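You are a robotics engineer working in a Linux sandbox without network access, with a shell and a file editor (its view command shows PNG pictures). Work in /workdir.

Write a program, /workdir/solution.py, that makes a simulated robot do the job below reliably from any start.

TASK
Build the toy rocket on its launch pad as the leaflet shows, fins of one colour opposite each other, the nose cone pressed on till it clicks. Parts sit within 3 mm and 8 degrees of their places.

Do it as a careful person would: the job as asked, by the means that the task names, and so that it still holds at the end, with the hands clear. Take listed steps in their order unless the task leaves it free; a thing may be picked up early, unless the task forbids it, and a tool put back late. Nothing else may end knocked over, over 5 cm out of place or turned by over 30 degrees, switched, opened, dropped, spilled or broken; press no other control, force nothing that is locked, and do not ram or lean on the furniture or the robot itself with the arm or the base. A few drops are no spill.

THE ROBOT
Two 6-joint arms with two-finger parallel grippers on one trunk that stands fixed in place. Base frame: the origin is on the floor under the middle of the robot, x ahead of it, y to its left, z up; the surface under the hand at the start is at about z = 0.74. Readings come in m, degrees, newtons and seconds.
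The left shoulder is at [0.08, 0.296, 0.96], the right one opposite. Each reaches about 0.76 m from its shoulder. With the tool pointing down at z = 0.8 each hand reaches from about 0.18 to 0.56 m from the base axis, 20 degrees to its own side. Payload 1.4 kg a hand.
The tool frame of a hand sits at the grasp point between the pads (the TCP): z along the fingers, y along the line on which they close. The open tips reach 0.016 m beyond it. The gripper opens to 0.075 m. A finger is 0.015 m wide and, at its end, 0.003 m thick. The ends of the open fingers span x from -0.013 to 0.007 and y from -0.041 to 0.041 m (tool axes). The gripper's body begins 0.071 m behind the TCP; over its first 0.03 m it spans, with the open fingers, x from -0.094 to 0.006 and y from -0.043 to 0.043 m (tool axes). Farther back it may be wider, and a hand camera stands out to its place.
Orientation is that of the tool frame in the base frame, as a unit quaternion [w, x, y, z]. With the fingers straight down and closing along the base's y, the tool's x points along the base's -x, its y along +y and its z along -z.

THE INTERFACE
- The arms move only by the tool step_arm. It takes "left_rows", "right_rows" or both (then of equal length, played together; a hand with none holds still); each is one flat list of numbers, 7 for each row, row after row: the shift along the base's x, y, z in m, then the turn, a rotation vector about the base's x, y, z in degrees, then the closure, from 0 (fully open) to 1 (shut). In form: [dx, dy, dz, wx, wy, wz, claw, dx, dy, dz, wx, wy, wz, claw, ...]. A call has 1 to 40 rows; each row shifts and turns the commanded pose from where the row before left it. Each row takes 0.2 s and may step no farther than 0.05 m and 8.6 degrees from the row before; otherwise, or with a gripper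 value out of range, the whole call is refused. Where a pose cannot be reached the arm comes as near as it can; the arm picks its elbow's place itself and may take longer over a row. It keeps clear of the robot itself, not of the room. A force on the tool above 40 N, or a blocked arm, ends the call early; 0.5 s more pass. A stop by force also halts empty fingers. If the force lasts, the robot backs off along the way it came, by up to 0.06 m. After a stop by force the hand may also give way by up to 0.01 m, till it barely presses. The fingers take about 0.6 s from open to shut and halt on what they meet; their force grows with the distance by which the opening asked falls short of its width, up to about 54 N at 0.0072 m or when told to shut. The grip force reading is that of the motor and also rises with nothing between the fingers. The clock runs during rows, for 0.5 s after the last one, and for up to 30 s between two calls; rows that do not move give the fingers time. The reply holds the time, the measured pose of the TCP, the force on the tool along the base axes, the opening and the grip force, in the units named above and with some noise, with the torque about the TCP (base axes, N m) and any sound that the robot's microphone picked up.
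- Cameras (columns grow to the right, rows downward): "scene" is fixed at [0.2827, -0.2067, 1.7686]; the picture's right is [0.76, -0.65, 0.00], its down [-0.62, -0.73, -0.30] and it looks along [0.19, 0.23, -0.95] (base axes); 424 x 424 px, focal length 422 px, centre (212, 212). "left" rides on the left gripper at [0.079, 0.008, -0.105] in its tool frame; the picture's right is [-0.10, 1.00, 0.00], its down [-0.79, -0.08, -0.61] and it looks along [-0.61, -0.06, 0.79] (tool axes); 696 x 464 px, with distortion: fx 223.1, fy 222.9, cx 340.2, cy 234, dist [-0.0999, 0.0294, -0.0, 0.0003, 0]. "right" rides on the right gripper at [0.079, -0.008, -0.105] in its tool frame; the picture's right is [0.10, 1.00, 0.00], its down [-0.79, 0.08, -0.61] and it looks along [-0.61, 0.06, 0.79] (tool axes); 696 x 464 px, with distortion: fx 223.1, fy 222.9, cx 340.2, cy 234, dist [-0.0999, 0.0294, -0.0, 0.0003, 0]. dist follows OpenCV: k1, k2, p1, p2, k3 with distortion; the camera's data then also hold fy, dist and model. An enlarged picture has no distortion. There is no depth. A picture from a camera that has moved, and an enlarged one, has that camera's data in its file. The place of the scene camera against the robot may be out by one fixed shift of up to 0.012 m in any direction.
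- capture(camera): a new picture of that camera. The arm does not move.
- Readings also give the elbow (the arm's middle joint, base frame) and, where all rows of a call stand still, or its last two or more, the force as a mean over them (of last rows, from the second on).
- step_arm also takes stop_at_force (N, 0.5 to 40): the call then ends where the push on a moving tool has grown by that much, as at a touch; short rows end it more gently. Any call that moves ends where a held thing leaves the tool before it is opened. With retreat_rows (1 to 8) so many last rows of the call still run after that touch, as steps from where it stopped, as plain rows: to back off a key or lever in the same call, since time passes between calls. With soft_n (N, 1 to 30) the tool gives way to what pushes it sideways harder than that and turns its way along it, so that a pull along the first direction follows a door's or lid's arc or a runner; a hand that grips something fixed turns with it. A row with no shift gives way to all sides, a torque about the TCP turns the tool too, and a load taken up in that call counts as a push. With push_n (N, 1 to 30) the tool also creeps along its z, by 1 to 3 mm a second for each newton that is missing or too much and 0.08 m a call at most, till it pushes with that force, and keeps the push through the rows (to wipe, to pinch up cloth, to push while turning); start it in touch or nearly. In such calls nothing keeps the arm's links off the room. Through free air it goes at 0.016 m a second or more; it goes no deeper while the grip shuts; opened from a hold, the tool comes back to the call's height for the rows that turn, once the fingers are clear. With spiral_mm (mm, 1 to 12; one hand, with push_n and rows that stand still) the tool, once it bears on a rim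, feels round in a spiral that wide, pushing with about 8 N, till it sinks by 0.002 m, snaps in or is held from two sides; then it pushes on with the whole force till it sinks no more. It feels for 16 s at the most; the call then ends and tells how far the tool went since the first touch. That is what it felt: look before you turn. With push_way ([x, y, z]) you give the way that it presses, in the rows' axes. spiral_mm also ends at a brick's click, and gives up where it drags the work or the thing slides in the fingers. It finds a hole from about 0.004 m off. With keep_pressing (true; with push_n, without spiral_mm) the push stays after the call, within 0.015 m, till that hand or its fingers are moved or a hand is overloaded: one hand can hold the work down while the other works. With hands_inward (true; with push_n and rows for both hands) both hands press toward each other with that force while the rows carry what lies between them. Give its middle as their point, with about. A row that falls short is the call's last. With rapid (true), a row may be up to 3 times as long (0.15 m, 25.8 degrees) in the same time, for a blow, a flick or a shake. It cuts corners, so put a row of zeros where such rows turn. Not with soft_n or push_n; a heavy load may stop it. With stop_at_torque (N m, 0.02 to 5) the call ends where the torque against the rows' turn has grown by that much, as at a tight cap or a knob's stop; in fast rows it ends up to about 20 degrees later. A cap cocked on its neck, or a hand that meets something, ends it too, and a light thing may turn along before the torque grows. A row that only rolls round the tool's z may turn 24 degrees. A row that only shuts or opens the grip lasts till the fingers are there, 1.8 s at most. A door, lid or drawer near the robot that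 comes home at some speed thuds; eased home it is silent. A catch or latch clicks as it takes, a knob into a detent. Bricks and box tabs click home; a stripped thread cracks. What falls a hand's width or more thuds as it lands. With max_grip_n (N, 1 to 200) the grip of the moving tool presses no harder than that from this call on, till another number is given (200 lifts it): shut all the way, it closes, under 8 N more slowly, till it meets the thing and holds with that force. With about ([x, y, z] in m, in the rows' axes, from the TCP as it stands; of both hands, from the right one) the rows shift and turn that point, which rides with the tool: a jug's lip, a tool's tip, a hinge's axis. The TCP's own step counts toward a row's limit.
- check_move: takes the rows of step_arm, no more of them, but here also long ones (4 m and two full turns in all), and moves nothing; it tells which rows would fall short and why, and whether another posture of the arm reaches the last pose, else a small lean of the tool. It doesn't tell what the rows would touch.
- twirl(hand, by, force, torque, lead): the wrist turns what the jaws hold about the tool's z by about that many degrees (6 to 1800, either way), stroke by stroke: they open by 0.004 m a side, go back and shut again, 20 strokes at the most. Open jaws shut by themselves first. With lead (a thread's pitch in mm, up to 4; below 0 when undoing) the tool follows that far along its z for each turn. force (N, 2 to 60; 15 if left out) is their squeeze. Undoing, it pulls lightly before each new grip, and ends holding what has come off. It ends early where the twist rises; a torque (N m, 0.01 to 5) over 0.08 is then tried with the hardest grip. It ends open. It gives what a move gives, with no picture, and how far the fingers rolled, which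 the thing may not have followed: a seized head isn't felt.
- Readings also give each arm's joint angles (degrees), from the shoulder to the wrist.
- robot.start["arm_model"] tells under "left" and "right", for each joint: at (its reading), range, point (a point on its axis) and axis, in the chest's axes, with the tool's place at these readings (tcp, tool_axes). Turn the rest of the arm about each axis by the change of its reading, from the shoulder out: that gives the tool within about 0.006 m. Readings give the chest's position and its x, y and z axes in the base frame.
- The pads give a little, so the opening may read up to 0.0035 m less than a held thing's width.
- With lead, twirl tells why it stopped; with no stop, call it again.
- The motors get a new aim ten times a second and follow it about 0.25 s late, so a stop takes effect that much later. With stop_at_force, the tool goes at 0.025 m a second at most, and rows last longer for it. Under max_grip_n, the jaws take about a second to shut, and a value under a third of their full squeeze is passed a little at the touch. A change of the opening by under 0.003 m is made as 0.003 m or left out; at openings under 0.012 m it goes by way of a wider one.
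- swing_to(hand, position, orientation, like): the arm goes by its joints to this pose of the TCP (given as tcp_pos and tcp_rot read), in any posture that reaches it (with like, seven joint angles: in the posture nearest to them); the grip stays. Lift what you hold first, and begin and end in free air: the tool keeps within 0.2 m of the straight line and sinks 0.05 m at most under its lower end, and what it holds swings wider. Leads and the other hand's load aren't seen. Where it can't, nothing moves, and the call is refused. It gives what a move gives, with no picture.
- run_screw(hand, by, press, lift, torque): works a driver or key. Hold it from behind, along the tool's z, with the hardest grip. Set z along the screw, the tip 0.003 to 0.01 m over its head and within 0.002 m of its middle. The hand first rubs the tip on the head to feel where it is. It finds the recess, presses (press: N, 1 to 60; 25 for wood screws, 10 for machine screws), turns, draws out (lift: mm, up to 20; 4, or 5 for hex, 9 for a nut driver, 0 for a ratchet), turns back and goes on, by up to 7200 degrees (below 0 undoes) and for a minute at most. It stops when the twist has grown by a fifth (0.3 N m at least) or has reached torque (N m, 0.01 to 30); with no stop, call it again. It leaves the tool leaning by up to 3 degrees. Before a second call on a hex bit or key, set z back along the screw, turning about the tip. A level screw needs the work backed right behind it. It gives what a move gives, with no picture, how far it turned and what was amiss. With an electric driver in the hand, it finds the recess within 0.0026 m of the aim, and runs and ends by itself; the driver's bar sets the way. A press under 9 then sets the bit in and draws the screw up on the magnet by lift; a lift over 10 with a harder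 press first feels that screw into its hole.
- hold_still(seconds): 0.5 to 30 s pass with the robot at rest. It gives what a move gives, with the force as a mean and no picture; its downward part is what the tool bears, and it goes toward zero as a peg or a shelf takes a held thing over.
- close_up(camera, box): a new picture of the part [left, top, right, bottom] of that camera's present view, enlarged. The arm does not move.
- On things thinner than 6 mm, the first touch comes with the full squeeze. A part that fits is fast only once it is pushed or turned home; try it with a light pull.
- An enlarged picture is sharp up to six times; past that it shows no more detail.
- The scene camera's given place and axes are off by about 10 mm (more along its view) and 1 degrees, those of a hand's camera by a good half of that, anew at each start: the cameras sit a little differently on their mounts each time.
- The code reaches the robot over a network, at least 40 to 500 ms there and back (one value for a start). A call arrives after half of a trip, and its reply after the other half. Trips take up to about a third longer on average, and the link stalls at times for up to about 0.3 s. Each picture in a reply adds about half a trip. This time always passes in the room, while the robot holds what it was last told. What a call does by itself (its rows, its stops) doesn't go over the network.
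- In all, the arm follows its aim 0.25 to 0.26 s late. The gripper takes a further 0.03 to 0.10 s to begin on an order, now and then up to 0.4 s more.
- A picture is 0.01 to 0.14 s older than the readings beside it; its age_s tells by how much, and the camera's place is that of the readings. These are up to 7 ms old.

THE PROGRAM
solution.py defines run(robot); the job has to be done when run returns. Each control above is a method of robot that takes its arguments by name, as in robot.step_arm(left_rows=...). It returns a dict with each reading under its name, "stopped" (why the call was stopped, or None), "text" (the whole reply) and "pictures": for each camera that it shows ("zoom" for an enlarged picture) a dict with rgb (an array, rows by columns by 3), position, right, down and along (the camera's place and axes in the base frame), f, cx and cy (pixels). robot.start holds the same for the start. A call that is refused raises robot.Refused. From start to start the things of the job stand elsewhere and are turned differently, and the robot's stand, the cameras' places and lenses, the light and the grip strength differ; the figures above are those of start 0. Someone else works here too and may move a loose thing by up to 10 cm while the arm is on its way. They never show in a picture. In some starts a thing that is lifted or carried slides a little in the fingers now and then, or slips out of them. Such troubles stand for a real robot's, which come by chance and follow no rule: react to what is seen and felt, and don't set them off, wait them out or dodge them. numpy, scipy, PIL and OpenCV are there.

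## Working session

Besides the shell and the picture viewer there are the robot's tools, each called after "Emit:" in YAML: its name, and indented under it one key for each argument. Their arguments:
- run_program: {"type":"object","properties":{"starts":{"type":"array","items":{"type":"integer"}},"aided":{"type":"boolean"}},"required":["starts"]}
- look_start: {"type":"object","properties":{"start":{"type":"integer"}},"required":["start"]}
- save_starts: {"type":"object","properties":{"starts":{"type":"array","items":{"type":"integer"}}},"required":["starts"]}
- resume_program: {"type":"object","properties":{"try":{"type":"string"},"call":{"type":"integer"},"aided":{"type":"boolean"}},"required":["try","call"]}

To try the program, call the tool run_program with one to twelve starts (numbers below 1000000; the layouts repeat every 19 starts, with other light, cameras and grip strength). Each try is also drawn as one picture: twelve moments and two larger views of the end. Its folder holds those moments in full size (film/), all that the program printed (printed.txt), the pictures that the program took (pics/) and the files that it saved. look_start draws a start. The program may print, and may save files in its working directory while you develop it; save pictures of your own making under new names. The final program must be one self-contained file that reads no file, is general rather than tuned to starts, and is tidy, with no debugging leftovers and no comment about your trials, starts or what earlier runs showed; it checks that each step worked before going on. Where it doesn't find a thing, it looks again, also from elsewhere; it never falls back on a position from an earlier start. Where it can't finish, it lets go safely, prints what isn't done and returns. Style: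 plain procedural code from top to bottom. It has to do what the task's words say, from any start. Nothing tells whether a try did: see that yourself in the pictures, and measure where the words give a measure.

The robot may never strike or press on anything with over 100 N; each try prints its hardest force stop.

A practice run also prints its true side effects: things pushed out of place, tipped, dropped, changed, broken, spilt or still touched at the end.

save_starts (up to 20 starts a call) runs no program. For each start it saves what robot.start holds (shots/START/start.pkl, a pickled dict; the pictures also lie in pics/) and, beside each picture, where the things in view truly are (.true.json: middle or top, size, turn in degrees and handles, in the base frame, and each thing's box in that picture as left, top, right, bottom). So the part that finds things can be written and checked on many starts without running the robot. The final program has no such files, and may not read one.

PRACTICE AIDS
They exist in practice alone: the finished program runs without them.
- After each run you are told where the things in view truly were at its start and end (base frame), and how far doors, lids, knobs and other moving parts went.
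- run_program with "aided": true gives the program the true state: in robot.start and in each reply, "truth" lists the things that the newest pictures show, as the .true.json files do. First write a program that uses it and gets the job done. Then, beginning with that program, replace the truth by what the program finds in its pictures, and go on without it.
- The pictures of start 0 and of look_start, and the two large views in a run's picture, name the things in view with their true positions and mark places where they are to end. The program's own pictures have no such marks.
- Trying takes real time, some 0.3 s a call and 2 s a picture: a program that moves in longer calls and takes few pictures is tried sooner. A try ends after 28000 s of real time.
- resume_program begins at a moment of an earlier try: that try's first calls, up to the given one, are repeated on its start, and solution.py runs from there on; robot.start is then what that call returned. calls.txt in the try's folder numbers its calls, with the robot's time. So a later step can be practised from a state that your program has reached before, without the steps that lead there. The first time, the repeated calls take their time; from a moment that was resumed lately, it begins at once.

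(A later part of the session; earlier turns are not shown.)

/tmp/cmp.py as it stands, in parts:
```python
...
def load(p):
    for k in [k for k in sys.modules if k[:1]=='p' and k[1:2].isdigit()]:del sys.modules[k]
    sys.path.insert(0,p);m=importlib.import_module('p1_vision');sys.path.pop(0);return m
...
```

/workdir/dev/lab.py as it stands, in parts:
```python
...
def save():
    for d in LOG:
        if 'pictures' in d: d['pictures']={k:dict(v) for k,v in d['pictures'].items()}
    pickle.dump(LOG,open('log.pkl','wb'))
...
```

```bash
cd /workdir && cat dev/p7_fit.py dev/p8_job.py | cut -c1-200 | head -420
```

```text
from p6_grip import *


# ---------------------------------------------------------------- fitting one part to another

def sight_joint(room, arm, base, point, extent):
    """Sees the held part and the part that it goes on in the same pictures, so that their offset is exact.
    The pictures show so many metres round the point, which is in the axes of that part."""
    thing, seat, views = room["things"][arm["holds"]], room["things"][base], []
    shape, seat["sightings"] = thing["shape"], []
    give_way(room, arm["other"], 0.012, 0.03)
    for eye in (arm["other"], arm):
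        thing["T"] = held_pose(arm)
        view = photograph(eye, apply(seat["T"], point), extent)
        T, score = sight(room, view, base, seat["T"])
        if score < GOOD:
            raise Trouble("the %s is not where it was" % base)
        record(room, seat, view, T, score)
        views.append((view, inv(seat["T"]) @ view["T"]))
    for view, relative in views:
        view["T"] = seat["T"] @ relative
    views, hiders = [view for view, _ in views], hiders_of(room, arm["holds"])
    guess = centred(arm, shape, held_pose(arm))
    starts = [centred(arm, shape, T) for view in views for T, _ in (fit([view], shape, guess, (0.004, 2), hiders=hiders),
                                                                    locate(view, shape, [guess], 0.011, (0.004, 2), hiders))]
    for _ in range(2):
        T, score = best_fit(fit(views, shape, start, (0.003, 1), (6, 5, 4, 3, 3), hiders, lenient=True) for start in starts)
        starts = [T @ pose(p=rise * UP) for rise in (0, 0.003, -0.003)]
    for view in views: shown(view, shape, T, score, hiders)  # DEV
    T = nearest_alike(shape, T, held_pose(arm))
    note("  part", score, gap(held_pose(arm), T) / [MM, MM, MM, DEG, DEG, DEG], (inv(tool_pose(arm)) @ T)[:3, 3] * 1e3)  # DEV
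    if score < 0.4:
        raise Trouble("the %s doesn't sit in the fingers as it did" % arm["holds"])
    thing["T"], arm["grip"] = T, inv(tool_pose(arm)) @ T


def watch_with_other_hand(room, arm, point):
    """Takes the free hand's camera to look at the point, as squarely across the working hand as it can."""
    helper = arm["other"]
    yaw = bearing(helper, point)
    set_jaws(helper, 0.02)
    look_from(room, helper, point, yaw + np.clip(wrapped(heading(tool_pose(arm)[:3, 1]) - yaw, 180), -25, 25), 45, 0.24)


def offset_from(arm, T):
    """Where the held thing is, in the axes of this pose."""
    return (inv(T) @ held_pose(arm))[:3, 3]
def off(arm, T):  # DEV
    return np.r_[offset_from(arm, T) * 1e3, turn_vector((inv(T) @ held_pose(arm))[:3, :3]) / DEG].round(2)  # DEV


def rate_of(arm, joint, T):
    """How the held thing moves, in the axes of this pose, for each radian of the joint."""
    there = tool_pose(arm, arm["q"] + 0.01 * np.eye(6)[joint]) @ arm["grip"]
    return ((inv(T) @ there)[:3, 3] - offset_from(arm, T)) / 0.01


def trim_sideways(arm, mouth, aside):
    """Rolls the wrist, which moves the held thing sideways more finely than any other joint can."""
    wanted = arm["q"][5] + np.clip((aside - offset_from(arm, mouth)[1]) / rate_of(arm, 5, mouth)[1], -4 * DEG, 4 * DEG)
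    for count in range(6):
        if abs(arm["q"][5] - wanted) < 0.25 * DEG:
            break
        arm["slack"][int(wanted > arm["q"][5]), 5] += 0.5 * (wanted - arm["q"][5]) * (count > 0)
        follow(arm, [np.r_[arm["q"][:5], wanted]], free=False)
    note("trim", count, "left", (arm["q"][5] - wanted) / DEG)  # DEV


def feel_in(arm, mouth, nudge):
    """Lowers the held thing on the mouth by the shoulder alone. While it bears there, the wrist
    slides it forward, so that its low side catches the edge and it sinks in."""
    height, rate, aims = offset_from(arm, mouth)[2], rate_of(arm, 1, mouth)[2], []
    for step in range(13):
        depth = np.interp(step, [0, 3, 8, 12], [0.001 - height, 0.002, 0.004, 0.008])
        aim = arm["q"] + arm["slack"].mean(0)
        aim[1] += np.ptp(arm["slack"][:, 1]) / 2 - (height + depth) / rate
        aim[3] -= np.interp(step, [3, 8, 11], [0, nudge, 0]) * DEG
        aims.append(aim)
    q = arm["q"]  # DEV
    play(arm, aims + aims[-1:] * 3)
    note("felt", (arm["q"] - q) / DEG, arm["reply"][arm["side"] + "_ft_force"])  # DEV
    relax(arm)


def thread(room, arm, base, mouth, pitch, short, extent, nudge):
    """Starts the held part into a close fit that has no lead-in. The mouth is in the axes of the base
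    part, its x towards the arm. The part comes down pitched and a little short of it."""
    seat, point = room["things"][base], mouth[:3, 3]
    carry(room, arm, seat["T"] @ mouth @ pose(ry(pitch), [0.008, 0, 0.018]))
    watch_with_other_hand(room, arm, apply(seat["T"], point))
    sight_joint(room, arm, base, point, extent)
    note("first seen", off(arm, seat["T"] @ mouth))  # DEV
    for aside in (0, 0, 0.4, -0.4, 0, 0.8, -0.8, 0):
        for _ in range(4):
            settle(arm, carry_to(arm, seat["T"] @ mouth @ pose(ry(pitch), [short - 0.001, 0, 0.003])), 0.001, 3)
            relax(arm)
            sight_joint(room, arm, base, point, extent)
            (x, y, z), rate = offset_from(arm, seat["T"] @ mouth), rate_of(arm, 1, seat["T"] @ mouth)
            note("hover", off(arm, seat["T"] @ mouth), "lands", (x - z * rate[0] / rate[2]) * 1e3)  # DEV
            if abs(y) < 0.002 and 0.0008 < z < 0.005 and abs(x - z * rate[0] / rate[2] - short) < 0.00125:
                break
        trim_sideways(arm, seat["T"] @ mouth, aside * MM)
        feel_in(arm, seat["T"] @ mouth, nudge)
        sight_joint(room, arm, base, point, extent)
        x, y, z = offset_from(arm, seat["T"] @ mouth)
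        note("DOWN", arm["holds"], aside, off(arm, seat["T"] @ mouth), arm["reply"][arm["side"] + "_ft_force"])  # DEV
        if z < -0.0015 and np.hypot(x, y) < 0.002:
            return
        glide(arm, shifted(tool_pose(arm), (0.009 - min(z, 0)) * UP), free=False)
    raise Trouble("the %s won't go onto the %s" % (arm["holds"], base))


def slide_down(room, arm, base, mouth, depths):
    """Guides the part down by stages, as far as it follows. Gives the depth that it has reached."""
    for depth in depths:
        goal = room["things"][base]["T"] @ mouth @ pose(p=-depth * UP)
        glide(arm, carry_to(arm, goal), 0.004, free=False)
        note("slide", depth, off(arm, goal), arm["reply"][arm["side"] + "_ft_force"])  # DEV
        if offset_from(arm, goal)[2] > 0.008:
            break
    return depth - offset_from(arm, goal)[2]


def ease_in(room, arm, base, mouth, extent):
    """Starts the held part, upright, into a fit that has a lead-in."""
    seat, point = room["things"][base], mouth[:3, 3]
    carry(room, arm, seat["T"] @ shifted(mouth, 0.022 * UP))
    watch_with_other_hand(room, arm, apply(seat["T"], point))
    sight_joint(room, arm, base, point, extent)
    note("first seen", off(arm, seat["T"] @ mouth))  # DEV
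    for _ in range(4):
        for _ in range(4):
            settle(arm, carry_to(arm, seat["T"] @ shifted(mouth, 0.004 * UP)), 0.0008, 3)
            sight_joint(room, arm, base, point, extent)
            note("hover", off(arm, seat["T"] @ mouth))  # DEV
            if size(offset_from(arm, seat["T"] @ mouth)[:2]) < 0.0018:
                break
        slide_down(room, arm, base, mouth, (0.006, 0.014))
        relax(arm)
        sight_joint(room, arm, base, point, extent)
        note("DOWN", arm["holds"], off(arm, seat["T"] @ mouth))  # DEV
        x, y, z = offset_from(arm, seat["T"] @ mouth)
        if z < -0.005 and np.hypot(x, y) < 0.004:
            return
        glide(arm, shifted(tool_pose(arm), (0.012 - min(z, 0)) * UP), free=False)
    raise Trouble("the %s won't go onto the %s" % (arm["holds"], base))


def bear_down(arm, force, rows=6):
    """Presses straight down, more and more up to this force."""
    start = arm["q"] + arm["slack"].mean(0)
    lead = pushing(arm, arm["q"], -UP * force)
    lead += np.ptp(arm["slack"], axis=0) / 2 * np.sign(lead) * ramp(np.abs(lead), 0, 2 * DEG)
    play(arm, [start + share * lead for share in eased(rows)] + [start + lead] * 2)
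    note("bear", force, arm["reply"][arm["side"] + "_ft_force"], (arm["q"] + arm["slack"].mean(0) - start) / DEG)  # DEV
from p7_fit import *


# ---------------------------------------------------------------- the leaflet's steps

PAD_TOP, POST_TOP = 0.0142, 0.085  # over the pad's foot
FLANGE_TOP, RAIL_TOP, TUBE_SEAT, SPIGOT_TOP = 0.0035, 0.0497, 0.0505, 0.0655  # over the hub's foot
CONE_SEAT, TUBE_TOP = 0.0825, 0.094  # over the tube's foot
SLOT_RADIUS = 0.01645


def place_pad(room, within=0.025):
    """Sets the pad down where both hands can work on it, unless it stands within so many metres of there."""
    pad, site = room["things"]["pad"], free_place(room, "pad", 0.056, (0.39, 0.04))
    if holding(room, "pad") or tilt(pad["T"]) > 3 or size(pad["T"][:2, 3] - site[:2]) > within:
        if holding(room, "hub"):
            put_down(room, holding(room, "hub"))
        targets = spun_targets(upright(site))
        arm = holding(room, "pad") or take(room, "pad", plan_grip(room, "pad", grips_for(room, "pad"), targets))
        put_down(room, arm, targets)
    if tilt(pad["T"]) > 4:
        raise Trouble("the pad doesn't stand level")


def destine(room, arm, base, place):
    """Takes note where on the base part the held part is to go."""
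    room["things"][arm["holds"]].update(seat=(base, place), worker=arm)


def fasten(room, name):
    """Takes note that the part is in its seat."""
    thing = room["things"][name]
    base, place = thing["seat"]
    thing.update(on=(base, place), raised=room["things"][base]["raised"] + place[2, 3], sightings=[])
    carry_along(room)


def inspect(room, name):
    """How far a mounted part stands above its place. If neither hand's camera finds it there, it is not mounted."""
    thing = room["things"][name]
    worker = thing["worker"]
    for arm in (worker["other"], worker):
        if arm is worker or size(tool_pose(arm)[:3, 3] - middle_of(thing)) > 0.22:
            go_home(room, arm["other"])
            aside = 35 * (arm is worker and is_fin(thing))
            look_from(room, arm, middle_of(thing), bearing(arm, middle_of(thing)) + aside, 45, 0.24)
        proud = stands_proud(room, spot(room, arm, thing["on"][0], beside=name), name)
        if proud < np.inf:
            return proud
    thing.update(on=None, raised=0.0)
    raise Trouble("the %s is not in its place" % name)


def press_home(room, name, forces):
    """Checks that the mounted part is all the way down, and presses it there if it is not."""
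    for _ in range(3):
        if inspect(room, name) < 0.0016:
            return
        _, arm, grip = plan_grip(room, name, grips_for(room, name))
        if arm is None:
            break
        close_on(room, arm, name, grip, 200)
        for force in forces:
            bear_down(arm, force)
        let_go(room, arm)
        room["things"][name]["worker"] = arm
    raise Trouble("the %s won't go all the way down" % name)


def slot_way(room):
    """The heading at which a slot faces the right arm."""
    return bearing(room["arms"][1], room["things"]["pad"]["T"][:3, 3]) + 180


def mount_hub(room):
    """Slides the hub down the post, with a slot towards the right arm, and looks that it is down."""
    hub, pad = room["things"]["hub"], room["things"]["pad"]
    if not hub["on"]:
        place_pad(room, 0.05)
        arm, target = fetch(room, "hub", spun_targets(upright(apply(pad["T"], POST_TOP * UP), slot_way(room)), 90, lean=40))
        destine(room, arm, "pad", upright(PAD_TOP * UP))
        mouth = upright(POST_TOP * UP, heading((inv(pad["T"]) @ target)[:3, 0]))
        ease_in(room, arm, "pad", mouth, 0.22)
        if slide_down(room, arm, "pad", mouth, (0.03, 0.05, POST_TOP - PAD_TOP + 0.002)) < 0.025:
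            raise Trouble("the hub won't slide down the post")
        fasten(room, "hub")
        let_go(room, arm)
    arm = hub["worker"]
    go_home(room, arm["other"])
    look_from(room, arm, middle_of(hub), bearing(arm, middle_of(hub)), 30, 0.22)
    view = spot(room, arm, "pad", beside="hub")
    T, score = sight(room, view, "hub", hub["T"])
    note("hub on pad", (inv(pad["T"]) @ T)[:3, 3] * 1e3)  # DEV
    if score < GOOD or size((inv(pad["T"]) @ T)[:3, 3] - PAD_TOP * UP) > 0.005:
        hub.update(on=None, raised=0.0)
        raise Trouble("the hub is not down on the pad")
    record(room, hub, view, T, score)


def slot_place(slot):
    """The pose on the hub of a fin in this slot."""
    return upright(FLANGE_TOP * UP, 90 * slot) @ pose(p=[SLOT_RADIUS, 0, 0])


def slot_of(fin):
    return round(heading(fin["on"][1][:3, 0]) / 90) % 4


def slots_taken(room):
    """The colour of the fin in each of the hub's slots that has one."""
    return {slot_of(fin): fin["shape"]["paint"] for fin in filter(is_fin, riders_of(room, room["things"]["hub"]))}


def slot_colours(room, view, slot):
    """Votes for what the view shows in this slot: a yellow fin, a blue one or none."""
    hub, eye = room["things"]["hub"], view["T"][:3, 3]
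    blade = block(np.arange(9, 42, 2), [0], np.arange(3, 43, 2))
    points = apply(hub["T"] @ slot_place(slot), blade[blade[:, 0] + blade[:, 2] < 56] * MM)
    hiders = [(shape, T, 1) for shape, T in [*hiders_of(room, "hub"), (hub["shape"], hub["T"])] if "fin" not in shape]
    hiders += [(fin_shape("blue"), hub["T"] @ slot_place(slot + k), 9) for k in (1, 2, 3)]
    for shape, T, far in hiders:
        points = points[~blocked(shape["solids"], apply(inv(T), eye), apply(inv(T), points), far, -0.001)]
    u, v = project(view, points).astype(int).T
    inside = (u >= 0) & (u < view["rgb"].shape[1]) & (v >= 0) & (v < view["rgb"].shape[0])
    shares = {paint: cv2.dilate(paint_share(view["rgb"], paint), np.ones((7, 7)))[v[inside], u[inside]]
              for paint in ("yellow", "blue")}
    return {None: np.sum(1 - np.maximum(*shares.values())), **{paint: share.sum() for paint, share in shares.items()}}


def see_slots(room, arm):
    """Looks how the hub is turned. Its quarters look alike but for their fins. One that seems gone is inspected."""
    view, taken = spot(room, arm, "hub", 0.02), slots_taken(room)
    votes = [slot_colours(room, view, slot) for slot in range(4)]
    scores = [sum(votes[(slot + quarter) % 4][taken.get(slot)] for slot in range(4)) + 25 * (quarter == 0)
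              for quarter in range(4)]
    note("quarters", np.array(scores), taken, np.array([list(v.values()) for v in votes]).round().astype(int).tolist())  # DEV
    fins = {name: room["things"][name] for name in FINS if name in rocket_parts(room)}
    for fin in fins.values():
        fin["on"] = "hub", pose(rz(90 * np.argmax(scores))) @ fin["on"][1]
    carry_along(room)
    for name, fin in fins.items():
        if votes[slot_of(fin)][None] > votes[slot_of(fin)][fin["shape"]["paint"]] + 60:
            inspect(room, name)


def look_at_slots(room):
    hub, (left, right) = room["things"]["hub"], room["arms"]
    go_home(room, left)
    look_from(room, right, middle_of(hub), bearing(right, middle_of(hub)), 25, 0.26)
    see_slots(room, right)


def slot_angle(room, slot):
    """How far the hub has to turn for this slot to face the right arm."""
    return wrapped(slot_way(room) - heading(room["things"]["hub"]["T"][:3, 0]) - 90 * slot)


def slot_for(room, name):
    """The slot opposite the other fin of this colour, or else the nearest one of a free pair."""
    taken, paint = slots_taken(room), room["things"][name]["shape"]["paint"]
    return min((slot for slot in range(4) if slot not in taken),
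               key=lambda slot: (taken.get((slot + 2) % 4) != paint, (slot + 2) % 4 in taken, abs(slot_angle(room, slot))))


def plan_turn(room, angle, arms):
    """The best way (cost, arm, grip, sweep) to turn the hub by its spigot through this angle, or half of it."""
    hub, best = room["things"]["hub"], (np.inf, None, None, 0)
    centre, level = hub["T"][:3, 3], turn_onto(hub["T"][:3, 2], UP) @ hub["T"][:3, :3]
    for arm in arms:
        for sweep in (angle, angle - 360 * np.sign(angle), angle / 2):
            for aside, lean in block((0, -20, 20), (13, 3), [0])[:, :2]:
                grip = pose(level.T @ hand_turn(bearing(arm, centre) + aside - sweep / 2, lean), [0, 0, SPIGOT_TOP + 0.004])
                cost = abs(sweep) / 90 + abs(aside) / 40 + (side_of(arm) > 0) + (lean < 10) + 5 * (abs(sweep) < abs(angle))
                for share, back in ((0, 0), (0, 0.06), (0.5, 0), (1, 0), (1, 0.03)):
                    if cost < best[0]:
                        goal = turned(backed(hub["T"] @ grip, back), rz(share * sweep), centre)
                        cost += strain(room, arm, goal, 0.056, rocket_parts(room))
                best = min(best, (cost, arm, grip, sweep), key=lambda b: b[0])
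    note("turn hub", best[0], best[1] and best[1]["side"], best[3])  # DEV
    return best


def present_slot(room, name):
    """Turns the hub on the post till the slot for this fin faces the right arm."""
    hub = room["things"]["hub"]
    for _ in range(4):
        angle = slot_angle(room, slot_for(room, name))
        if abs(angle) < 12:
            return
        _, arm, grip, sweep = plan_turn(room, angle, [arm for arm in room["arms"] if not arm["holds"]])
        if arm is None:
            break
        go_home(room, arm["other"])
        close_on(room, arm, "hub", grip, 20)
        start, centre, path = shifted(tool_pose(arm), 0.001 * UP), apply(hub["T"], SPIGOT_TOP * UP), [arm["q"]]
        for share in eased(int(abs(sweep) / 5) + 3):
            q = joints_for(arm, turned(start, rz(share * sweep), centre), path[-1])
            path.append(path[-1] if q is None or joint_room(arm, q) < 2 else q)
        follow(arm, path[1:], free=False)
        let_go(room, arm, 0.03)
        see_slots(room, arm)
    raise Trouble("the hub won't turn")


def mount_fin(room, name):
    """Slides the fin down its slot."""
    arm = room["arms"][1]
    if name not in rocket_parts(room):
        present_slot(room, name)
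        fetch_fin(room, name)
        place = slot_place(slot_for(room, name))
        mouth = shifted(place, (RAIL_TOP - FLANGE_TOP) * UP)
        destine(room, arm, "hub", place)
        thread(room, arm, "hub", mouth, -4, 0.001, 0.115, 3)
        if slide_down(room, arm, "hub", mouth, (0.015, 0.027, 0.038, RAIL_TOP - FLANGE_TOP + 0.002)) < 0.012:
            raise Trouble("the %s won't slide down its slot" % name)
        fasten(room, name)
        let_go(room, arm, 0.04)
    press_home(room, name, (5, 9))


def fins_out(room):
    return [name for name in FINS if name not in rocket_parts(room)]


def check_fins(room):
    """Makes sure of all four fins before the tube shuts their slots."""
    for name in fins_out(room):
        mount_fin(room, name)
    look_at_slots(room)


def mount_tube(room):
    """Pushes the tube, stripes up, over the hub's spigot."""
    hub = room["things"]["hub"]
    if not room["things"]["tube"]["on"]:
        arm, target = fetch(room, "tube", spun_targets(upright(apply(hub["T"], SPIGOT_TOP * UP)), 10, lean=40))
        spin = pose(rz(heading(inv(arm["grip"])[:3, 1]) + 90))
        arm["grip"] = arm["grip"] @ spin
        mouth = upright(SPIGOT_TOP * UP, heading((inv(hub["T"]) @ target @ spin)[:3, 0]))
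        destine(room, arm, "hub", upright(TUBE_SEAT * UP))
        thread(room, arm, "hub", mouth, 7, 0.0025, 0.16, 4)
        slide_down(room, arm, "hub", mouth, (0.007, SPIGOT_TOP - TUBE_SEAT + 0.004))
        fasten(room, "tube")
        let_go(room, arm, 0.04)
    press_home(room, "tube", (8, 16, 24))


def clicked(room):
    return any(arm["clicked"] for arm in room["arms"])


def forget_clicks(room):
    for arm in room["arms"]:
        arm["clicked"] = False


def mount_cone(room):
    """Stands the cone in the tube's mouth, by a grip that leaves the tube in view."""
    tube = room["things"]["tube"]
    places = spun_targets(upright(apply(tube["T"], (TUBE_TOP - 0.005) * UP)))

    def targets(arm, grip):
        hides_tube = (grip @ arm["mount"])[2, 2] < -0.8
        return [(cost + 9 * hides_tube, T) for cost, T in places(arm, grip)]
```

```bash
cd /workdir && sed -n '255,400p' dev/p8_job.py; cat dev/b.sh dev/f.sh; grep -n -A32 "def cone_shape" dev/p1_vision.py; grep -n -A28 "def tube_shape" dev/p1_vision.py | head -30
```

```text
        arm["clicked"] = False


def mount_cone(room):
    """Stands the cone in the tube's mouth, by a grip that leaves the tube in view."""
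    tube = room["things"]["tube"]
    places = spun_targets(upright(apply(tube["T"], (TUBE_TOP - 0.005) * UP)))

    def targets(arm, grip):
        hides_tube = (grip @ arm["mount"])[2, 2] < -0.8
        return [(cost + 9 * hides_tube, T) for cost, T in places(arm, grip)]
    arm, target = fetch(room, "cone", targets)
    mouth = upright(TUBE_TOP * UP, heading((inv(tube["T"]) @ target)[:3, 0]))
    destine(room, arm, "tube", upright(CONE_SEAT * UP))
    forget_clicks(room)
    ease_in(room, arm, "tube", mouth, 0.17)
    fasten(room, "cone")
    let_go(room, arm)


def press_cone(room):
    """Puts the cone in the tube and presses it from above, harder and harder till it clicks."""
    cone = room["things"]["cone"]
    if not cone["on"]:
        mount_cone(room)
    elif inspect(room, "cone") > 0.004:
        forget_clicks(room)
    if not clicked(room):
        _, arm, grip = plan_grip(room, "cone", grips_for(room, "cone"))
        if arm is None:
            raise Trouble("no hand can press the cone")
        close_on(room, arm, "cone", grip, 200)
        for force in (8, 14, 20, 26, 31, 35):
            if not arm["clicked"]:
                bear_down(arm, force)
        let_go(room, arm)
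        cone["worker"] = arm
    if inspect(room, "cone") > 0.004 or not clicked(room):
        raise Trouble("the cone won't click")


# ---------------------------------------------------------------- the job

def free_hands(room):
    """After a trouble: lets go of mounted parts, lifts the others clear, and finds out whether they are still held.
    A part that was lost right over its seat may have dropped into it. One that is held badly is set down."""
    for arm in sorted(room["arms"][::(-1) ** room["doubt"]], key=lambda arm: bool(arm["holds"])):
        name = arm["holds"]
        thing = room["things"].get(name)
        if not name:
            give_way(room, arm, 0.03, 0.06)
        relax(arm)
        if name in rocket_parts(room)[1:]:
            let_go(room, arm)
        elif name and arm["width"] < 0.5 * arm["held_width"]:
            base, place = thing.get("seat", ("pad", pose(p=[1, 0, 0])))
            over_seat = size(gap(held_pose(arm), room["things"][base]["T"] @ place)[:2]) < 0.012
            thing["T"], arm["holds"], arm["lift"] = None, None, 0.0
            if over_seat:
                fasten(room, name)
        get_clear(room, arm)
    for arm in room["arms"]:
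        if arm["holds"] and (not held_well(room, arm) or room["doubt"] == 3):
            put_down(room, arm)
        elif not arm["holds"]:
            set_jaws(arm, 0.05)


def look_again(room):
    """Finds everything anew."""
    free_hands(room)
    survey(room)
    if room["things"]["hub"]["on"]:
        find_fins(room)
        look_at_slots(room)


def attempt(room, step, *arguments):
    """Tries the step a few times, and looks at everything anew in between. Tells whether it is done."""
    for count in range(7):
        room["doubt"] = max(0, count - 1)
        try:
            if count:
                look_again(room)
            step(room, *arguments)
            return True
        except (Trouble, room["arms"][0]["robot"].Refused) as trouble:
            print("Trouble:", trouble)
            note("TROUBLE", trouble)  # DEV
    return False


def clear_hands(room):
    """Sets down whatever is still held and takes the hands away."""
    for arm in room["arms"]:
        if arm["holds"] in rocket_parts(room)[1:]:
            let_go(room, arm)
        elif arm["holds"]:
            put_down(room, arm)
    for arm in sorted(room["arms"], key=lambda arm: -tool_pose(arm)[2, 3]):
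        go_home(room, arm)


def run(robot):
    room = new_room(robot)
    steps = [("finding the parts", survey), ("setting the pad down", place_pad), ("the hub", mount_hub),
             ("finding the fins", find_fins), *(("the " + name, mount_fin, name) for name in FINS),
             ("checking the fins", check_fins), ("the body tube", mount_tube), ("the nose cone", press_cone)]
    room, steps = resumed(robot, room, steps)  # DEV
    while steps and attempt(room, *steps[0][1:]):
        steps.pop(0)
        checkpoint(room, str(11 - len(steps)))  # DEV
    attempt(room, clear_hands)
    undone = [step[0] for step in steps] or ["the " + name for name in fins_out(room)]
    print("Not done: " + ", ".join(undone) if undone else "The rocket is built.")
cd /workdir/dev && python3 build.py p0_base.py p1_vision.py p2_arm.py p3_room.py p4_look.py p5_survey.py "$@" dbg.py && python3 -c "
import sys;sys.path.insert(0,'/workdir');import solution" && rm -rf /workdir/__pycache__
cd /workdir/dev && python3 build.py --final p0_base.py p1_vision.py p2_arm.py p3_room.py p4_look.py p5_survey.py p6_grip.py p7_fit.py p8_job.py
146:def cone_shape():
147-    """A plug and a rounded nose."""
148-    shape = new_shape("gloss", 0, [ry(0), ry(103)], 2, sign="red")
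149-    add_turned(shape, [(13, 0), (14.6, 1.5), (14.6, 11.5)])
150-    add_turned(shape, [(21.35, 11.5), (21.4, 22), (20.6, 32), (18.8, 41.1), (16.25, 49.15), (13.45, 55.3),
151-                       (10, 60.45), (5.8, 64.1), (1.5, 66.2)], smooth=True)
152-    add_circle(shape, 13, 0)
153-    add_circle(shape, 21.35, 11.5)
154-    return finished(shape)
155-
156-
157-@lru_cache(maxsize=None)
158-def fingers_shape(opening):
159-    """The two fingers, in the tool's axes."""
160-    shape, front, half = new_shape("dark", 1, []), 5.3, opening / MM / 2
161-    levels = [(16, -5.9, 2.8), (0.8, -19.4, 5.5), (-11.5, -26.9, 7.6), (-35.3, -41.5, 17.6), (-52, -90, 34)]
162-    for s in (-1, 1):
163-        rings = [[(front, s * half, z), (front, s * (half + thick), z), (back, s * (half + thick), z), (back, s * half, z)]
164-                 for z, back, thick in levels]
165-        for level, (near, far) in enumerate(zip(rings, rings[1:])):
166-            add_solid(shape, near + far)
167-            for corner in (1, 3) if level < 3 else ():
168-                add_line(shape, near[corner], far[corner], 0.8 + 0.5 * level)
169-        add_line(shape, rings[0][0], rings[0][1], 0.25)
170-        add_line(shape, rings[0][0], rings[0][3], 0.8)
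171-    return finished(shape)
172-
173-
174-def holder_shape():
175-    """A plate with four pairs of walls for the fins."""
176-    shape = new_shape("tan", 1, [rx(0)], 0.8, mark=UP * 4 * MM, decoys=[pose(p=[0, y * MM, 0]) for y in (-36, 36)])
177-    boxes = [((-28, 28), (-70, 70), (0, 4))]
178-    boxes += [((-11.5, 11.5), (y + s * 2.3, y + s * 7.3), (4, 14)) for y in (-54, -18, 18, 54) for s in (-1, 1)]
130:def tube_shape():
131-    """A white tube with a blue and a red stripe near its top."""
132-    radius, bore, height = 21.55, 14.98, 94.0
133-    blue, red = (62.2, 64.95), (69.2, 82.95)
134-    shape = new_shape("", 0, [ry(0), ry(90), ry(180)], sign="red", mark=UP * np.mean(red) * MM,
135-                      bands=[("red", red[0] * MM, red[1] * MM)])
136-    add_turned(shape, [(radius, 0), (radius, height)])
137-    for z in (0, height):
138-        add_circle(shape, radius, z)
139-        add_circle(shape, bore, z)
140-    for paint, (lo, hi) in (("blue", blue), ("red", red)):
141-        add_circle(shape, radius + 0.1, lo, paint, (0, 1))
142-        add_circle(shape, radius + 0.1, hi, paint, (0, -1))
143-    return finished(shape)
144-
145-
146-def cone_shape():
147-    """A plug and a rounded nose."""
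148-    shape = new_shape("gloss", 0, [ry(0), ry(103)], 2, sign="red")
149-    add_turned(shape, [(13, 0), (14.6, 1.5), (14.6, 11.5)])
150-    add_turned(shape, [(21.35, 11.5), (21.4, 22), (20.6, 32), (18.8, 41.1), (16.25, 49.15), (13.45, 55.3),
151-                       (10, 60.45), (5.8, 64.1), (1.5, 66.2)], smooth=True)
152-    add_circle(shape, 13, 0)
153-    add_circle(shape, 21.35, 11.5)
154-    return finished(shape)
155-
156-
157-@lru_cache(maxsize=None)
158-def fingers_shape(opening):
```

```bash
cd /workdir && grep -H "left the tool" runs/*/printed.txt | cut -c1-150; ls runs/040_start38014/pics | wc -l; ls runs/040_start38014/pics | sed -n '150,200p' | grep png | tr '\n' ' '
```

```text
runs/018_start1/printed.txt:Trouble: the left arm was stopped in row 9 (left hand): the held thing left the tool; the commanded pose is now the measur
runs/018_start13/printed.txt:Trouble: the left arm was stopped in row 7 (left hand): the held thing left the tool; the commanded pose is now the measu
runs/021_start1/printed.txt:Trouble: the left arm was stopped in row 9 (left hand): the held thing left the tool; the commanded pose is now the measur
runs/023_start11/printed.txt:Trouble: the left arm was stopped in row 7 (left hand): the held thing left the tool; the commanded pose is now the measu
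runs/023_start13/printed.txt:Trouble: the left arm was stopped in row 7 (left hand): the held thing left the tool; the commanded pose is now the measu
runs/023_start13/printed.txt:Trouble: the left arm was stopped in row 7 (left hand): the held thing left the tool; the commanded pose is now the measu
runs/023_start18/printed.txt:Trouble: the left arm was stopped in row 9 (left hand): the held thing left the tool; the commanded pose is now the measu
runs/023_start18/printed.txt:Trouble: the left arm was stopped in row 9 (left hand): the held thing left the tool; the commanded pose is now the measu
runs/023_start5/printed.txt:Trouble: the left arm was stopped in row 7 (left hand): the held thing left the tool; the commanded pose is now the measur
runs/023_start5/printed.txt:Trouble: the left arm was stopped in row 10 (left hand): the held thing left the tool; the commanded pose is now the measu
runs/025_start7/printed.txt:Trouble: the right arm was stopped in row 8 (right hand): the held thing left the tool; the commanded pose is now the meas
runs/028_start119/printed.txt:Trouble: the right arm was stopped in row 11 (right hand): the held thing left the tool; the commanded pose is now the m
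runs/029_start130/printed.txt:Trouble: the left arm was stopped in row 7 (left hand): the held thing left the tool; the commanded pose is now the meas
runs/030_start213/printed.txt:Trouble: the left arm was stopped in row 36 (left hand): the held thing left the tool; the commanded pose is now the mea
runs/030_start225/printed.txt:Trouble: the right arm was stopped in row 9 (right hand): the held thing left the tool; the commanded pose is now the me
runs/030_start227/printed.txt:Trouble: the right arm was stopped in row 9 (right hand): the held thing left the tool; the commanded pose is now the me
runs/030_start227/printed.txt:Trouble: the right arm was stopped in row 7 (right hand): the held thing left the tool; the commanded pose is now the me
runs/031_start314/printed.txt:Trouble: the left arm was stopped in row 8 (left hand): the held thing left the tool; the commanded pose is now the meas
runs/031_start314/printed.txt:Trouble: the right arm was stopped in row 9 (right hand): the held thing left the tool; the commanded pose is now the me
runs/032_start225/printed.txt:Trouble: the right arm was stopped in row 4 (right hand): the held thing left the tool; the commanded pose is now the me
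runs/032_start225/printed.txt:Trouble: the left arm was stopped in row 11 (left hand): the held thing left the tool; the commanded pose is now the mea
runs/033_start225/printed.txt:Trouble: the left arm was stopped in row 40 (left hand): the held thing left the tool; the commanded pose is now the mea
runs/033_start225/printed.txt:Trouble: the left arm was stopped in row 1 (left hand): the held thing left the tool; the commanded pose is now the meas
runs/035_start318/printed.txt:Trouble: the left arm was stopped in row 10 (left hand): the held thing left the tool; the commanded pose is now the mea
runs/036_start5005/printed.txt:Trouble: the left arm was stopped in row 8 (left hand): the held thing left the tool; the commanded pose is now the mea
runs/036_start5010/printed.txt:Trouble: the right arm was stopped in row 8 (right hand): the held thing left the tool; the commanded pose is now the m
runs/036_start5010/printed.txt:Trouble: the left arm was stopped in row 9 (left hand): the held thing left the tool; the commanded pose is now the mea
runs/036_start5014/printed.txt:Trouble: the right arm was stopped in row 7 (right hand): the held thing left the tool; the commanded pose is now the m
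runs/037_start760002/printed.txt:Trouble: the right arm was stopped in row 9 (right hand): the held thing left the tool; the commanded pose is now the
runs/037_start760002/printed.txt:Trouble: the left arm was stopped in row 5 (left hand): the held thing left the tool; the commanded pose is now the m
runs/037_start760006/printed.txt:Trouble: the left arm was stopped in row 8 (left hand): the held thing left the tool; the commanded pose is now the m
runs/039_start38000/printed.txt:Trouble: the left arm was stopped in row 30 (left hand): the held thing left the tool; the commanded pose is now the m
runs/039_start38004/printed.txt:Trouble: the left arm was stopped in row 36 (left hand): the held thing left the tool; the commanded pose is now the m
runs/039_start38006/printed.txt:Trouble: the left arm was stopped in row 8 (left hand): the held thing left the tool; the commanded pose is now the me
runs/039_start38009/printed.txt:Trouble: the left arm was stopped in row 14 (left hand): the held thing left the tool; the commanded pose is now the m
runs/040_start38012/printed.txt:Trouble: the left arm was stopped in row 11 (left hand): the held thing left the tool; the commanded pose is now the m
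runs/040_start38014/printed.txt:Trouble: the left arm was stopped in row 32 (left hand): the held thing left the tool; the commanded pose is now the m
856
189_zoom.png 195_zoom.png 196_zoom.png 201_zoom.png 202_zoom.png 207_zoom.png 208_zoom.png 218_zoom.png 220_zoom.png 224_zoom.png 226_zoom.png 234_zoom.png 238_zoom.png 239_zoom.png 242_zoom.png 243_zoom.png 247_zoom.png 248_zoom.png 256_zoom.png 261_zoom.png 263_zoom.png 273_zoom.png 276_zoom.png 279_zoom.png 286_zoom.png 290_zoom.png 
```

```bash
cd /workdir && for r in 040_start38014 039_start38004 039_start38000; do echo == $r; awk '$2>640 && $2<860' runs/$r/calls.txt | awk '{printf "%s:%s:%s ", $1,$2,substr($4,1,2)}'; echo; done; ls runs/040_start38014/film; cat runs/040_start38014/pics/290_zoom.json | head -30
```

```text
== 040_start38014
341:640.1:st 342:641.2:st 343:642.3:st 344:643.2:st 345:646.1:st 346:649.0:st 347:649.2:cl 348:653.5:st 349:654.8:st 350:659.0:st 351:659.2:cl 352:659.9:cl 353:662.7:st 354:663.8:st 355:664.9:st 356:666.0:st 357:666.9:st 358:667.1:cl 359:667.8:cl 360:670.2:st 361:674.0:st 362:674.9:st 363:675.1:cl 364:675.9:cl 365:679.1:st 366:681.2:st 367:683.1:st 368:685.0:st 369:685.9:st 370:687.4:st 371:689.5:st 372:689.7:cl 373:695.5:st 374:698.6:st 375:698.8:cl 376:704.0:st 377:705.8:st 378:709.1:st 379:709.3:cl 380:711.6:st 381:711.8:cl 382:714.0:st 383:714.9:st 384:718.6:st 385:721.2:st 386:721.4:cl 387:725.6:st 388:726.9:st 389:731.9:st 390:732.1:cl 391:732.9:cl 392:735.6:st 393:736.7:st 394:737.8:st 395:738.7:st 396:738.8:cl 397:739.6:cl 398:744.7:st 399:745.6:st 400:745.8:cl 401:746.6:cl 402:750.3:st 403:752.4:st 404:753.2:st 405:754.8:st 406:756.9:st 407:757.1:cl 408:765.5:st 409:766.9:st 410:775.8:st 411:777.0:st 412:777.2:cl 413:779.7:st 414:779.8:cl 415:782.0:st 416:782.9:st 417:786.2:st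 418:788.7:st 419:788.9:cl 420:797.0:st 421:797.9:st 422:798.8:st 423:800.5:st 424:802.0:st 425:802.9:sw 426:806.0:st 427:806.9:sw 428:810.9:st 429:811.1:cl 430:811.4:cl 431:812.2:cl 432:813.3:cl 433:814.0:cl 434:818.4:st 435:818.6:cl 436:818.9:cl 437:819.6:cl 438:820.3:cl 439:821.2:cl 440:826.3:st 441:826.4:cl 442:826.7:cl 443:827.5:cl 444:831.8:st 445:835.7:st 446:835.9:cl 447:836.2:cl 448:836.9:cl 449:841.5:st 450:841.9:cl 451:842.1:cl 452:842.9:cl 453:843.5:cl 454:844.3:cl 455:849.0:st 456:849.2:cl 457:849.5:cl 458:850.2:cl 459:854.5:st 460:858.4:st 461:858.6:cl 462:858.9:cl 463:859.6:cl 
== 039_start38004
343:640.9:cl 344:643.7:st 345:644.8:st 346:645.9:st 347:647.0:st 348:647.9:st 349:648.1:cl 350:649.8:cl 351:652.5:st 352:653.6:st 353:654.7:st 354:655.8:st 355:656.7:st 356:656.8:cl 357:657.6:cl 358:662.7:st 359:663.6:st 360:663.8:cl 361:665.2:cl 362:668.8:st 363:670.9:st 364:671.8:st 365:673.3:st 366:675.4:st 367:675.6:cl 368:685.7:st 369:687.0:st 370:692.2:st 371:692.4:cl 372:695.0:st 373:695.2:cl 374:697.3:st 375:698.4:st 376:699.3:st 377:702.6:st 378:705.1:st 379:705.3:cl 380:712.0:st 381:712.2:cl 382:714.0:st 383:715.7:st 384:716.6:st 385:718.1:st 386:720.4:st 387:720.6:cl 388:723.2:st 389:729.5:st 390:729.7:cl 391:732.2:st 392:732.4:cl 393:734.5:st 394:735.4:st 395:738.8:st 396:741.4:st 397:741.5:cl 398:750.4:st 399:751.3:st 400:752.2:st 401:753.9:st 402:755.4:st 403:756.3:sw 404:759.6:st 405:760.5:sw 406:764.4:st 407:764.5:cl 408:764.9:cl 409:765.6:cl 410:766.8:cl 411:771.4:st 412:771.5:cl 413:772.0:cl 414:772.6:cl 415:777.6:st 416:777.8:cl 417:778.1:cl 418:778.7:cl 419:779.4:cl 420:783.6:st 421:787.5:st 422:787.7:cl 423:788.0:cl 424:788.7:cl 425:793.1:st 426:793.3:cl 427:793.6:cl 428:794.2:cl 429:794.9:cl 430:799.5:st 431:799.7:cl 432:800.0:cl 433:800.7:cl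 434:805.0:st 435:808.9:st 436:809.1:cl 437:809.4:cl 438:810.1:cl 439:813.5:st 440:813.7:cl 441:814.0:cl 442:819.0:st 443:819.2:cl 444:819.5:cl 445:820.2:cl 446:826.1:st 447:826.3:cl 448:829.3:st 449:833.2:st 450:833.4:cl 451:833.8:cl 452:834.5:cl 453:835.4:cl 454:838.9:st 455:839.1:cl 456:843.7:st 457:843.9:cl 458:844.2:cl 459:844.9:cl 460:850.8:st 461:851.0:cl 462:854.0:st 463:858.4:st 464:858.6:cl 
== 039_start38000
354:646.2:st 355:647.4:st 356:656.2:st 357:657.7:st 358:657.8:cl 359:660.2:st 360:660.3:cl 361:662.4:st 362:663.4:st 363:664.5:st 364:665.6:st 365:666.6:st 366:667.5:st 367:670.9:st 368:673.4:st 369:673.5:cl 370:681.8:st 371:682.6:st 372:683.5:st 373:685.1:st 374:686.5:st 375:687.4:sw 376:691.9:st 377:692.7:sw 378:696.5:st 379:696.7:cl 380:696.9:cl 381:697.6:cl 382:698.6:cl 383:703.3:st 384:707.8:st 385:707.9:cl 386:713.7:st 387:715.2:st 388:720.4:st 389:720.5:cl 390:723.0:st 391:723.1:cl 392:725.3:st 393:726.3:st 394:727.3:st 395:728.4:st 396:729.4:st 397:730.2:st 398:733.7:st 399:736.1:st 400:736.3:cl 401:745.1:st 402:747.4:st 403:751.0:st 404:751.2:cl 405:751.7:cl 406:753.9:st 407:754.9:st 408:755.9:st 409:757.0:st 410:757.1:cl 411:757.7:cl 412:760.5:st 413:762.1:st 414:763.0:st 415:763.1:cl 416:763.7:cl 417:765.4:st 418:766.8:st 419:769.0:st 420:772.8:st 421:774.1:st 422:782.5:st 423:782.6:cl 424:785.1:st 425:785.2:cl 426:787.2:st 427:788.2:st 428:789.3:st 429:790.3:st 430:791.4:st 431:792.4:st 432:793.2:st 433:795.7:st 434:797.9:st 435:800.2:st 436:802.6:st 437:803.9:st 438:805.3:st 439:807.5:st 440:812.5:st 441:816.8:st 442:816.9:cl 443:822.3:st 
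00_0s.png
01_49s.png
02_87s.png
03_138s.png
04_220s.png
05_311s.png
06_492s.png
07_649s.png
08_806s.png
09_997s.png
10_1168s.png
11_1431s.png
{"position": [0.2113, 0.1892, 0.8993], "right": [0.7371, 0.6681, 0.1021], "down": [-0.1007, -0.0407, 0.9941], "along": [0.6682, -0.743, 0.0372], "f": 980.8, "cx": 351.4, "cy": 636.4, "age_s": 0.026}
```

```bash
cd /workdir && python3 - <<'E'
import json,numpy as np
from PIL import Image, ImageDraw
sets=[('040_start38014',[407,412,414,419]),('039_start38004',[387,390,392,397]),('039_start38000',[358,360,369,400])]
W,H=400,267
M=Image.new('RGB',(W*4,H*3),'white')
for r,(d,ns) in enumerate(sets):
    for c,n in enumerate(ns):
        f=f'runs/{d}/pics/{n:03d}_zoom'
        im=Image.open(f+'.png').convert('RGB').resize((W,H))
        j=json.load(open(f+'.json'))
        print(d,n,j['position'],j['along'],j['right'])
        ImageDraw.Draw(im).text((4,4),f'{d[-5:]} {n}',fill=(255,255,0))
        M.paste(im,(c*W,r*H))
M.save('/tmp/m.png')
E
```

```text
040_start38014 407 [0.2184, 0.2044, 0.9406] [0.6145, -0.7818, -0.106] [0.7889, 0.6068, 0.0969]
040_start38014 412 [0.2179, 0.2045, 0.9401] [0.6137, -0.7823, -0.107] [0.7895, 0.6061, 0.0962]Traceback (most recent call last):
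  File "<stdin>", line 9, in <module>
    fp = builtins.open(filename, "rb")
FileNotFoundError: [Errno 2] No such file or directory: 'runs/040_start38014/pics/414_zoom.png'
```

View /tmp/m.png

```text
The path /tmp/m.png does not exist. Please provide a valid path.
```

```bash
cd /workdir && for r in 040_start38014 039_start38004 039_start38000; do ls runs/$r/pics | grep png | awk -F_ '$1>340 && $1<450 {printf "%s ",$1}'; echo; done
```

```text
343 344 347 348 352 353 362 366 371 380 383 387 396 400 401 407 408 412 413 422 425 429 431 437 441 442 447 448 
343 344 347 348 357 360 364 366 372 376 377 382 383 389 390 397 398 404 405 408 409 415 420 422 428 430 436 440 442 447 
342 343 347 348 357 360 364 366 372 376 377 383 384 387 388 392 393 399 404 407 416 427 428 429 430 433 437 439 449 
```

```bash
cd /workdir && cat > dev/picof.py <<'E'
import glob,json,re
def picmap(d):
    calls=[int(l.split()[0]) for l in open(f'/workdir/runs/{d}/calls.txt') if 'close_up' in l]
    pics=sorted(glob.glob(f'/workdir/runs/{d}/pics/*_zoom.png'),key=lambda f:int(f.split('/')[-1].split('_')[0]))
    return dict(zip(calls,pics)),len(calls),len(pics)
E
PYTHONPATH=dev python3 - <<'E'
import json,numpy as np
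from picof import *
from PIL import Image, ImageDraw
sets=[('040_start38014',[407,412,414,419]),('039_start38004',[387,390,392,397]),('039_start38000',[358,360,369,400])]
W,H=400,267
M=Image.new('RGB',(W*4,H*3),'white')
for r,(d,ns) in enumerate(sets):
    m,a,b=picmap(d);print(a,b)
    for c,n in enumerate(ns):
        f=m[n]
        im=Image.open(f).convert('RGB').resize((W,H))
        j=json.load(open(f[:-3]+'json'))
        print(d,n,f[-12:],j['position'],j['along'],j['right'])
        ImageDraw.Draw(im).text((4,4),f'{d[-5:]} {n}',fill=(255,255,0))
        M.paste(im,(c*W,r*H))
M.save('/tmp/m.png')
E
```

```text
425 425
040_start38014 407 458_zoom.png [0.238, -0.1523, 0.92] [0.5953, 0.8035, -0.0035] [-0.7986, 0.5911, -0.1132]
040_start38014 412 464_zoom.png [0.294, 0.1178, 0.9547] [0.1948, 0.0223, -0.9806] [-0.3093, 0.9501, -0.0398]
040_start38014 414 466_zoom.png [0.2832, 0.113, 0.9211] [0.1792, 0.0216, -0.9836] [-0.3177, 0.9474, -0.0371]
040_start38014 419 471_zoom.png [0.2775, 0.1113, 0.9321] [0.1863, 0.0157, -0.9824] [-0.3107, 0.9495, -0.0438]
415 415
039_start38004 387 436_zoom.png [0.3349, 0.0979, 0.881] [0.2992, 0.8551, -0.4233] [-0.9407, 0.3388, 0.0192]
039_start38004 390 440_zoom.png [0.3573, 0.2346, 0.9603] [0.1297, 0.1227, -0.9839] [-0.9009, 0.4292, -0.0653]
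039_start38004 392 442_zoom.png [0.352, 0.222, 0.924] [0.1288, 0.1171, -0.9847] [-0.8997, 0.4313, -0.0663]
039_start38004 397 447_zoom.png [0.3513, 0.2175, 0.9366] [0.1244, 0.1138, -0.9857] [-0.9035, 0.4235, -0.0651]
137 137
039_start38000 358 404_zoom.png [0.3365, 0.3137, 0.9567] [-0.1279, -0.1176, -0.9848] [0.7439, -0.6681, -0.0168]
039_start38000 360 407_zoom.png [0.3415, 0.3234, 0.9204] [-0.1385, -0.1288, -0.9819] [0.7406, -0.6717, -0.0163]
039_start38000 369 416_zoom.png [0.3488, 0.3274, 0.937] [-0.1373, -0.1365, -0.981] [0.7363, -0.6766, -0.0089]
039_start38000 400 449_zoom.png [0.3835, 0.3653, 0.9337] [0.2525, 0.0794, -0.9643] [-0.5269, 0.8472, -0.0681]
```

View /tmp/m.png

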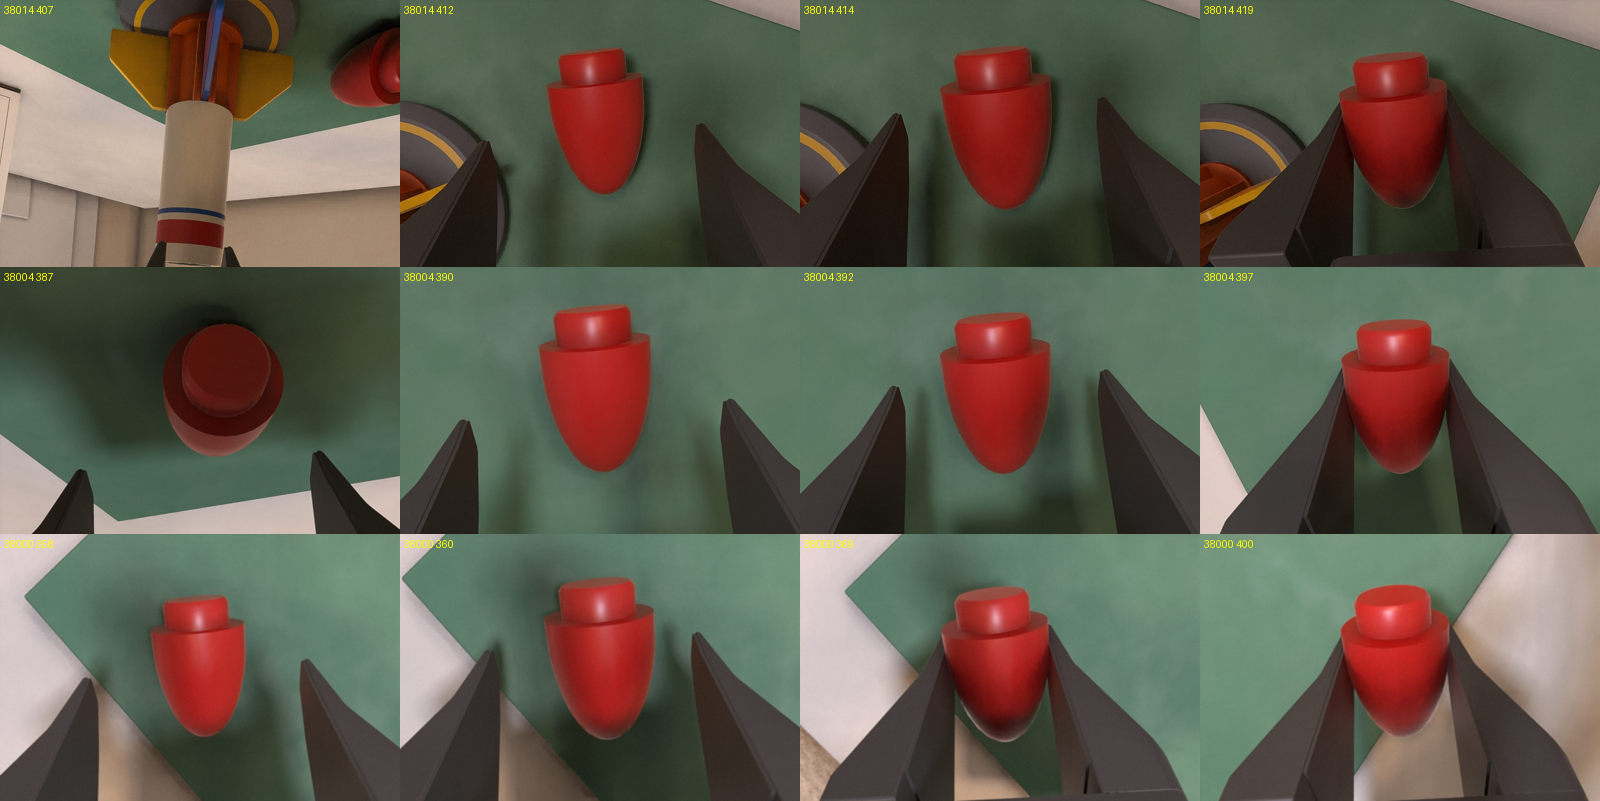

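```bash
cd /workdir && ls runs | tr '\n' ' ' | cut -c1-3000; echo; for r in runs/030_start21[0-9] runs/031_* runs/035_*; do echo "== $r"; awk '/plan cone/{p=1} p&&/sight cone|  part |width|TROUBLE|travel left/{print; n++} n>7{exit}' $r/printed.txt | grep -E "sight cone|  part |TROUBLE" | cut -c1-170 | sed -n '3,5p'; done 2>/dev/null | head -90
```

```text
002_start0 003_start0 004_start0 005_start0 006_start0 007_start0 007_start17 007_start6 007_start9 008_start0 008_start9 009_start0 009_start13 009_start2 009_start9 010_start0 010_start2 010_start9 011_start0 012_start0 012_start2 012_start9 013_start0 014_start0 014_start9 015_start0 016_start0 017_start0 018_start1 018_start13 018_start16 018_start9 019_start0 021_start1 021_start13 021_start15 021_start16 021_start3 021_start9 022_start0 023_start10 023_start11 023_start12 023_start13 023_start14 023_start18 023_start4 023_start5 023_start7 023_start8 024_start7 025_start7 026_start0 027_start12 027_start14 027_start7 028_start114 028_start115 028_start116 028_start117 028_start119 028_start120 028_start122 028_start123 028_start125 028_start129 028_start130 028_start131 029_start130 030_start210 030_start213 030_start216 030_start217 030_start219 030_start220 030_start221 030_start222 030_start223 030_start224 030_start225 030_start227 031_start225 031_start304 031_start305 031_start306 031_start307 031_start308 031_start309 031_start310 031_start311 031_start312 031_start313 031_start314 032_start225 033_start225 034_start225 035_start315 035_start316 035_start317 035_start318 036_start5004 036_start5005 036_start5006 036_start5007 036_start5008 036_start5009 036_start5010 036_start5011 036_start5012 036_start5013 036_start5014 036_start5015 037_start760000 037_start760001 037_start760002 037_start760003 037_start760004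 037_start760005 037_start760006 038_start223 038_start760000 039_start38000 039_start38001 039_start38002 039_start38003 039_start38004 039_start38005 039_start38006 039_start38007 039_start38008 039_start38009 039_start38010 039_start38011 040_start38012 040_start38013 040_start38014 040_start38015 040_start38016 040_start38017 040_start38018 

== runs/030_start210
== runs/030_start213
== runs/030_start216
== runs/030_start217
== runs/030_start219
== runs/031_start225
== runs/031_start304
== runs/031_start305
== runs/031_start306
== runs/031_start307
== runs/031_start308
== runs/031_start309
== runs/031_start310
== runs/031_start311
== runs/031_start312
== runs/031_start313
== runs/031_start314
== runs/035_start315
== runs/035_start316
== runs/035_start317
== runs/035_start318
```

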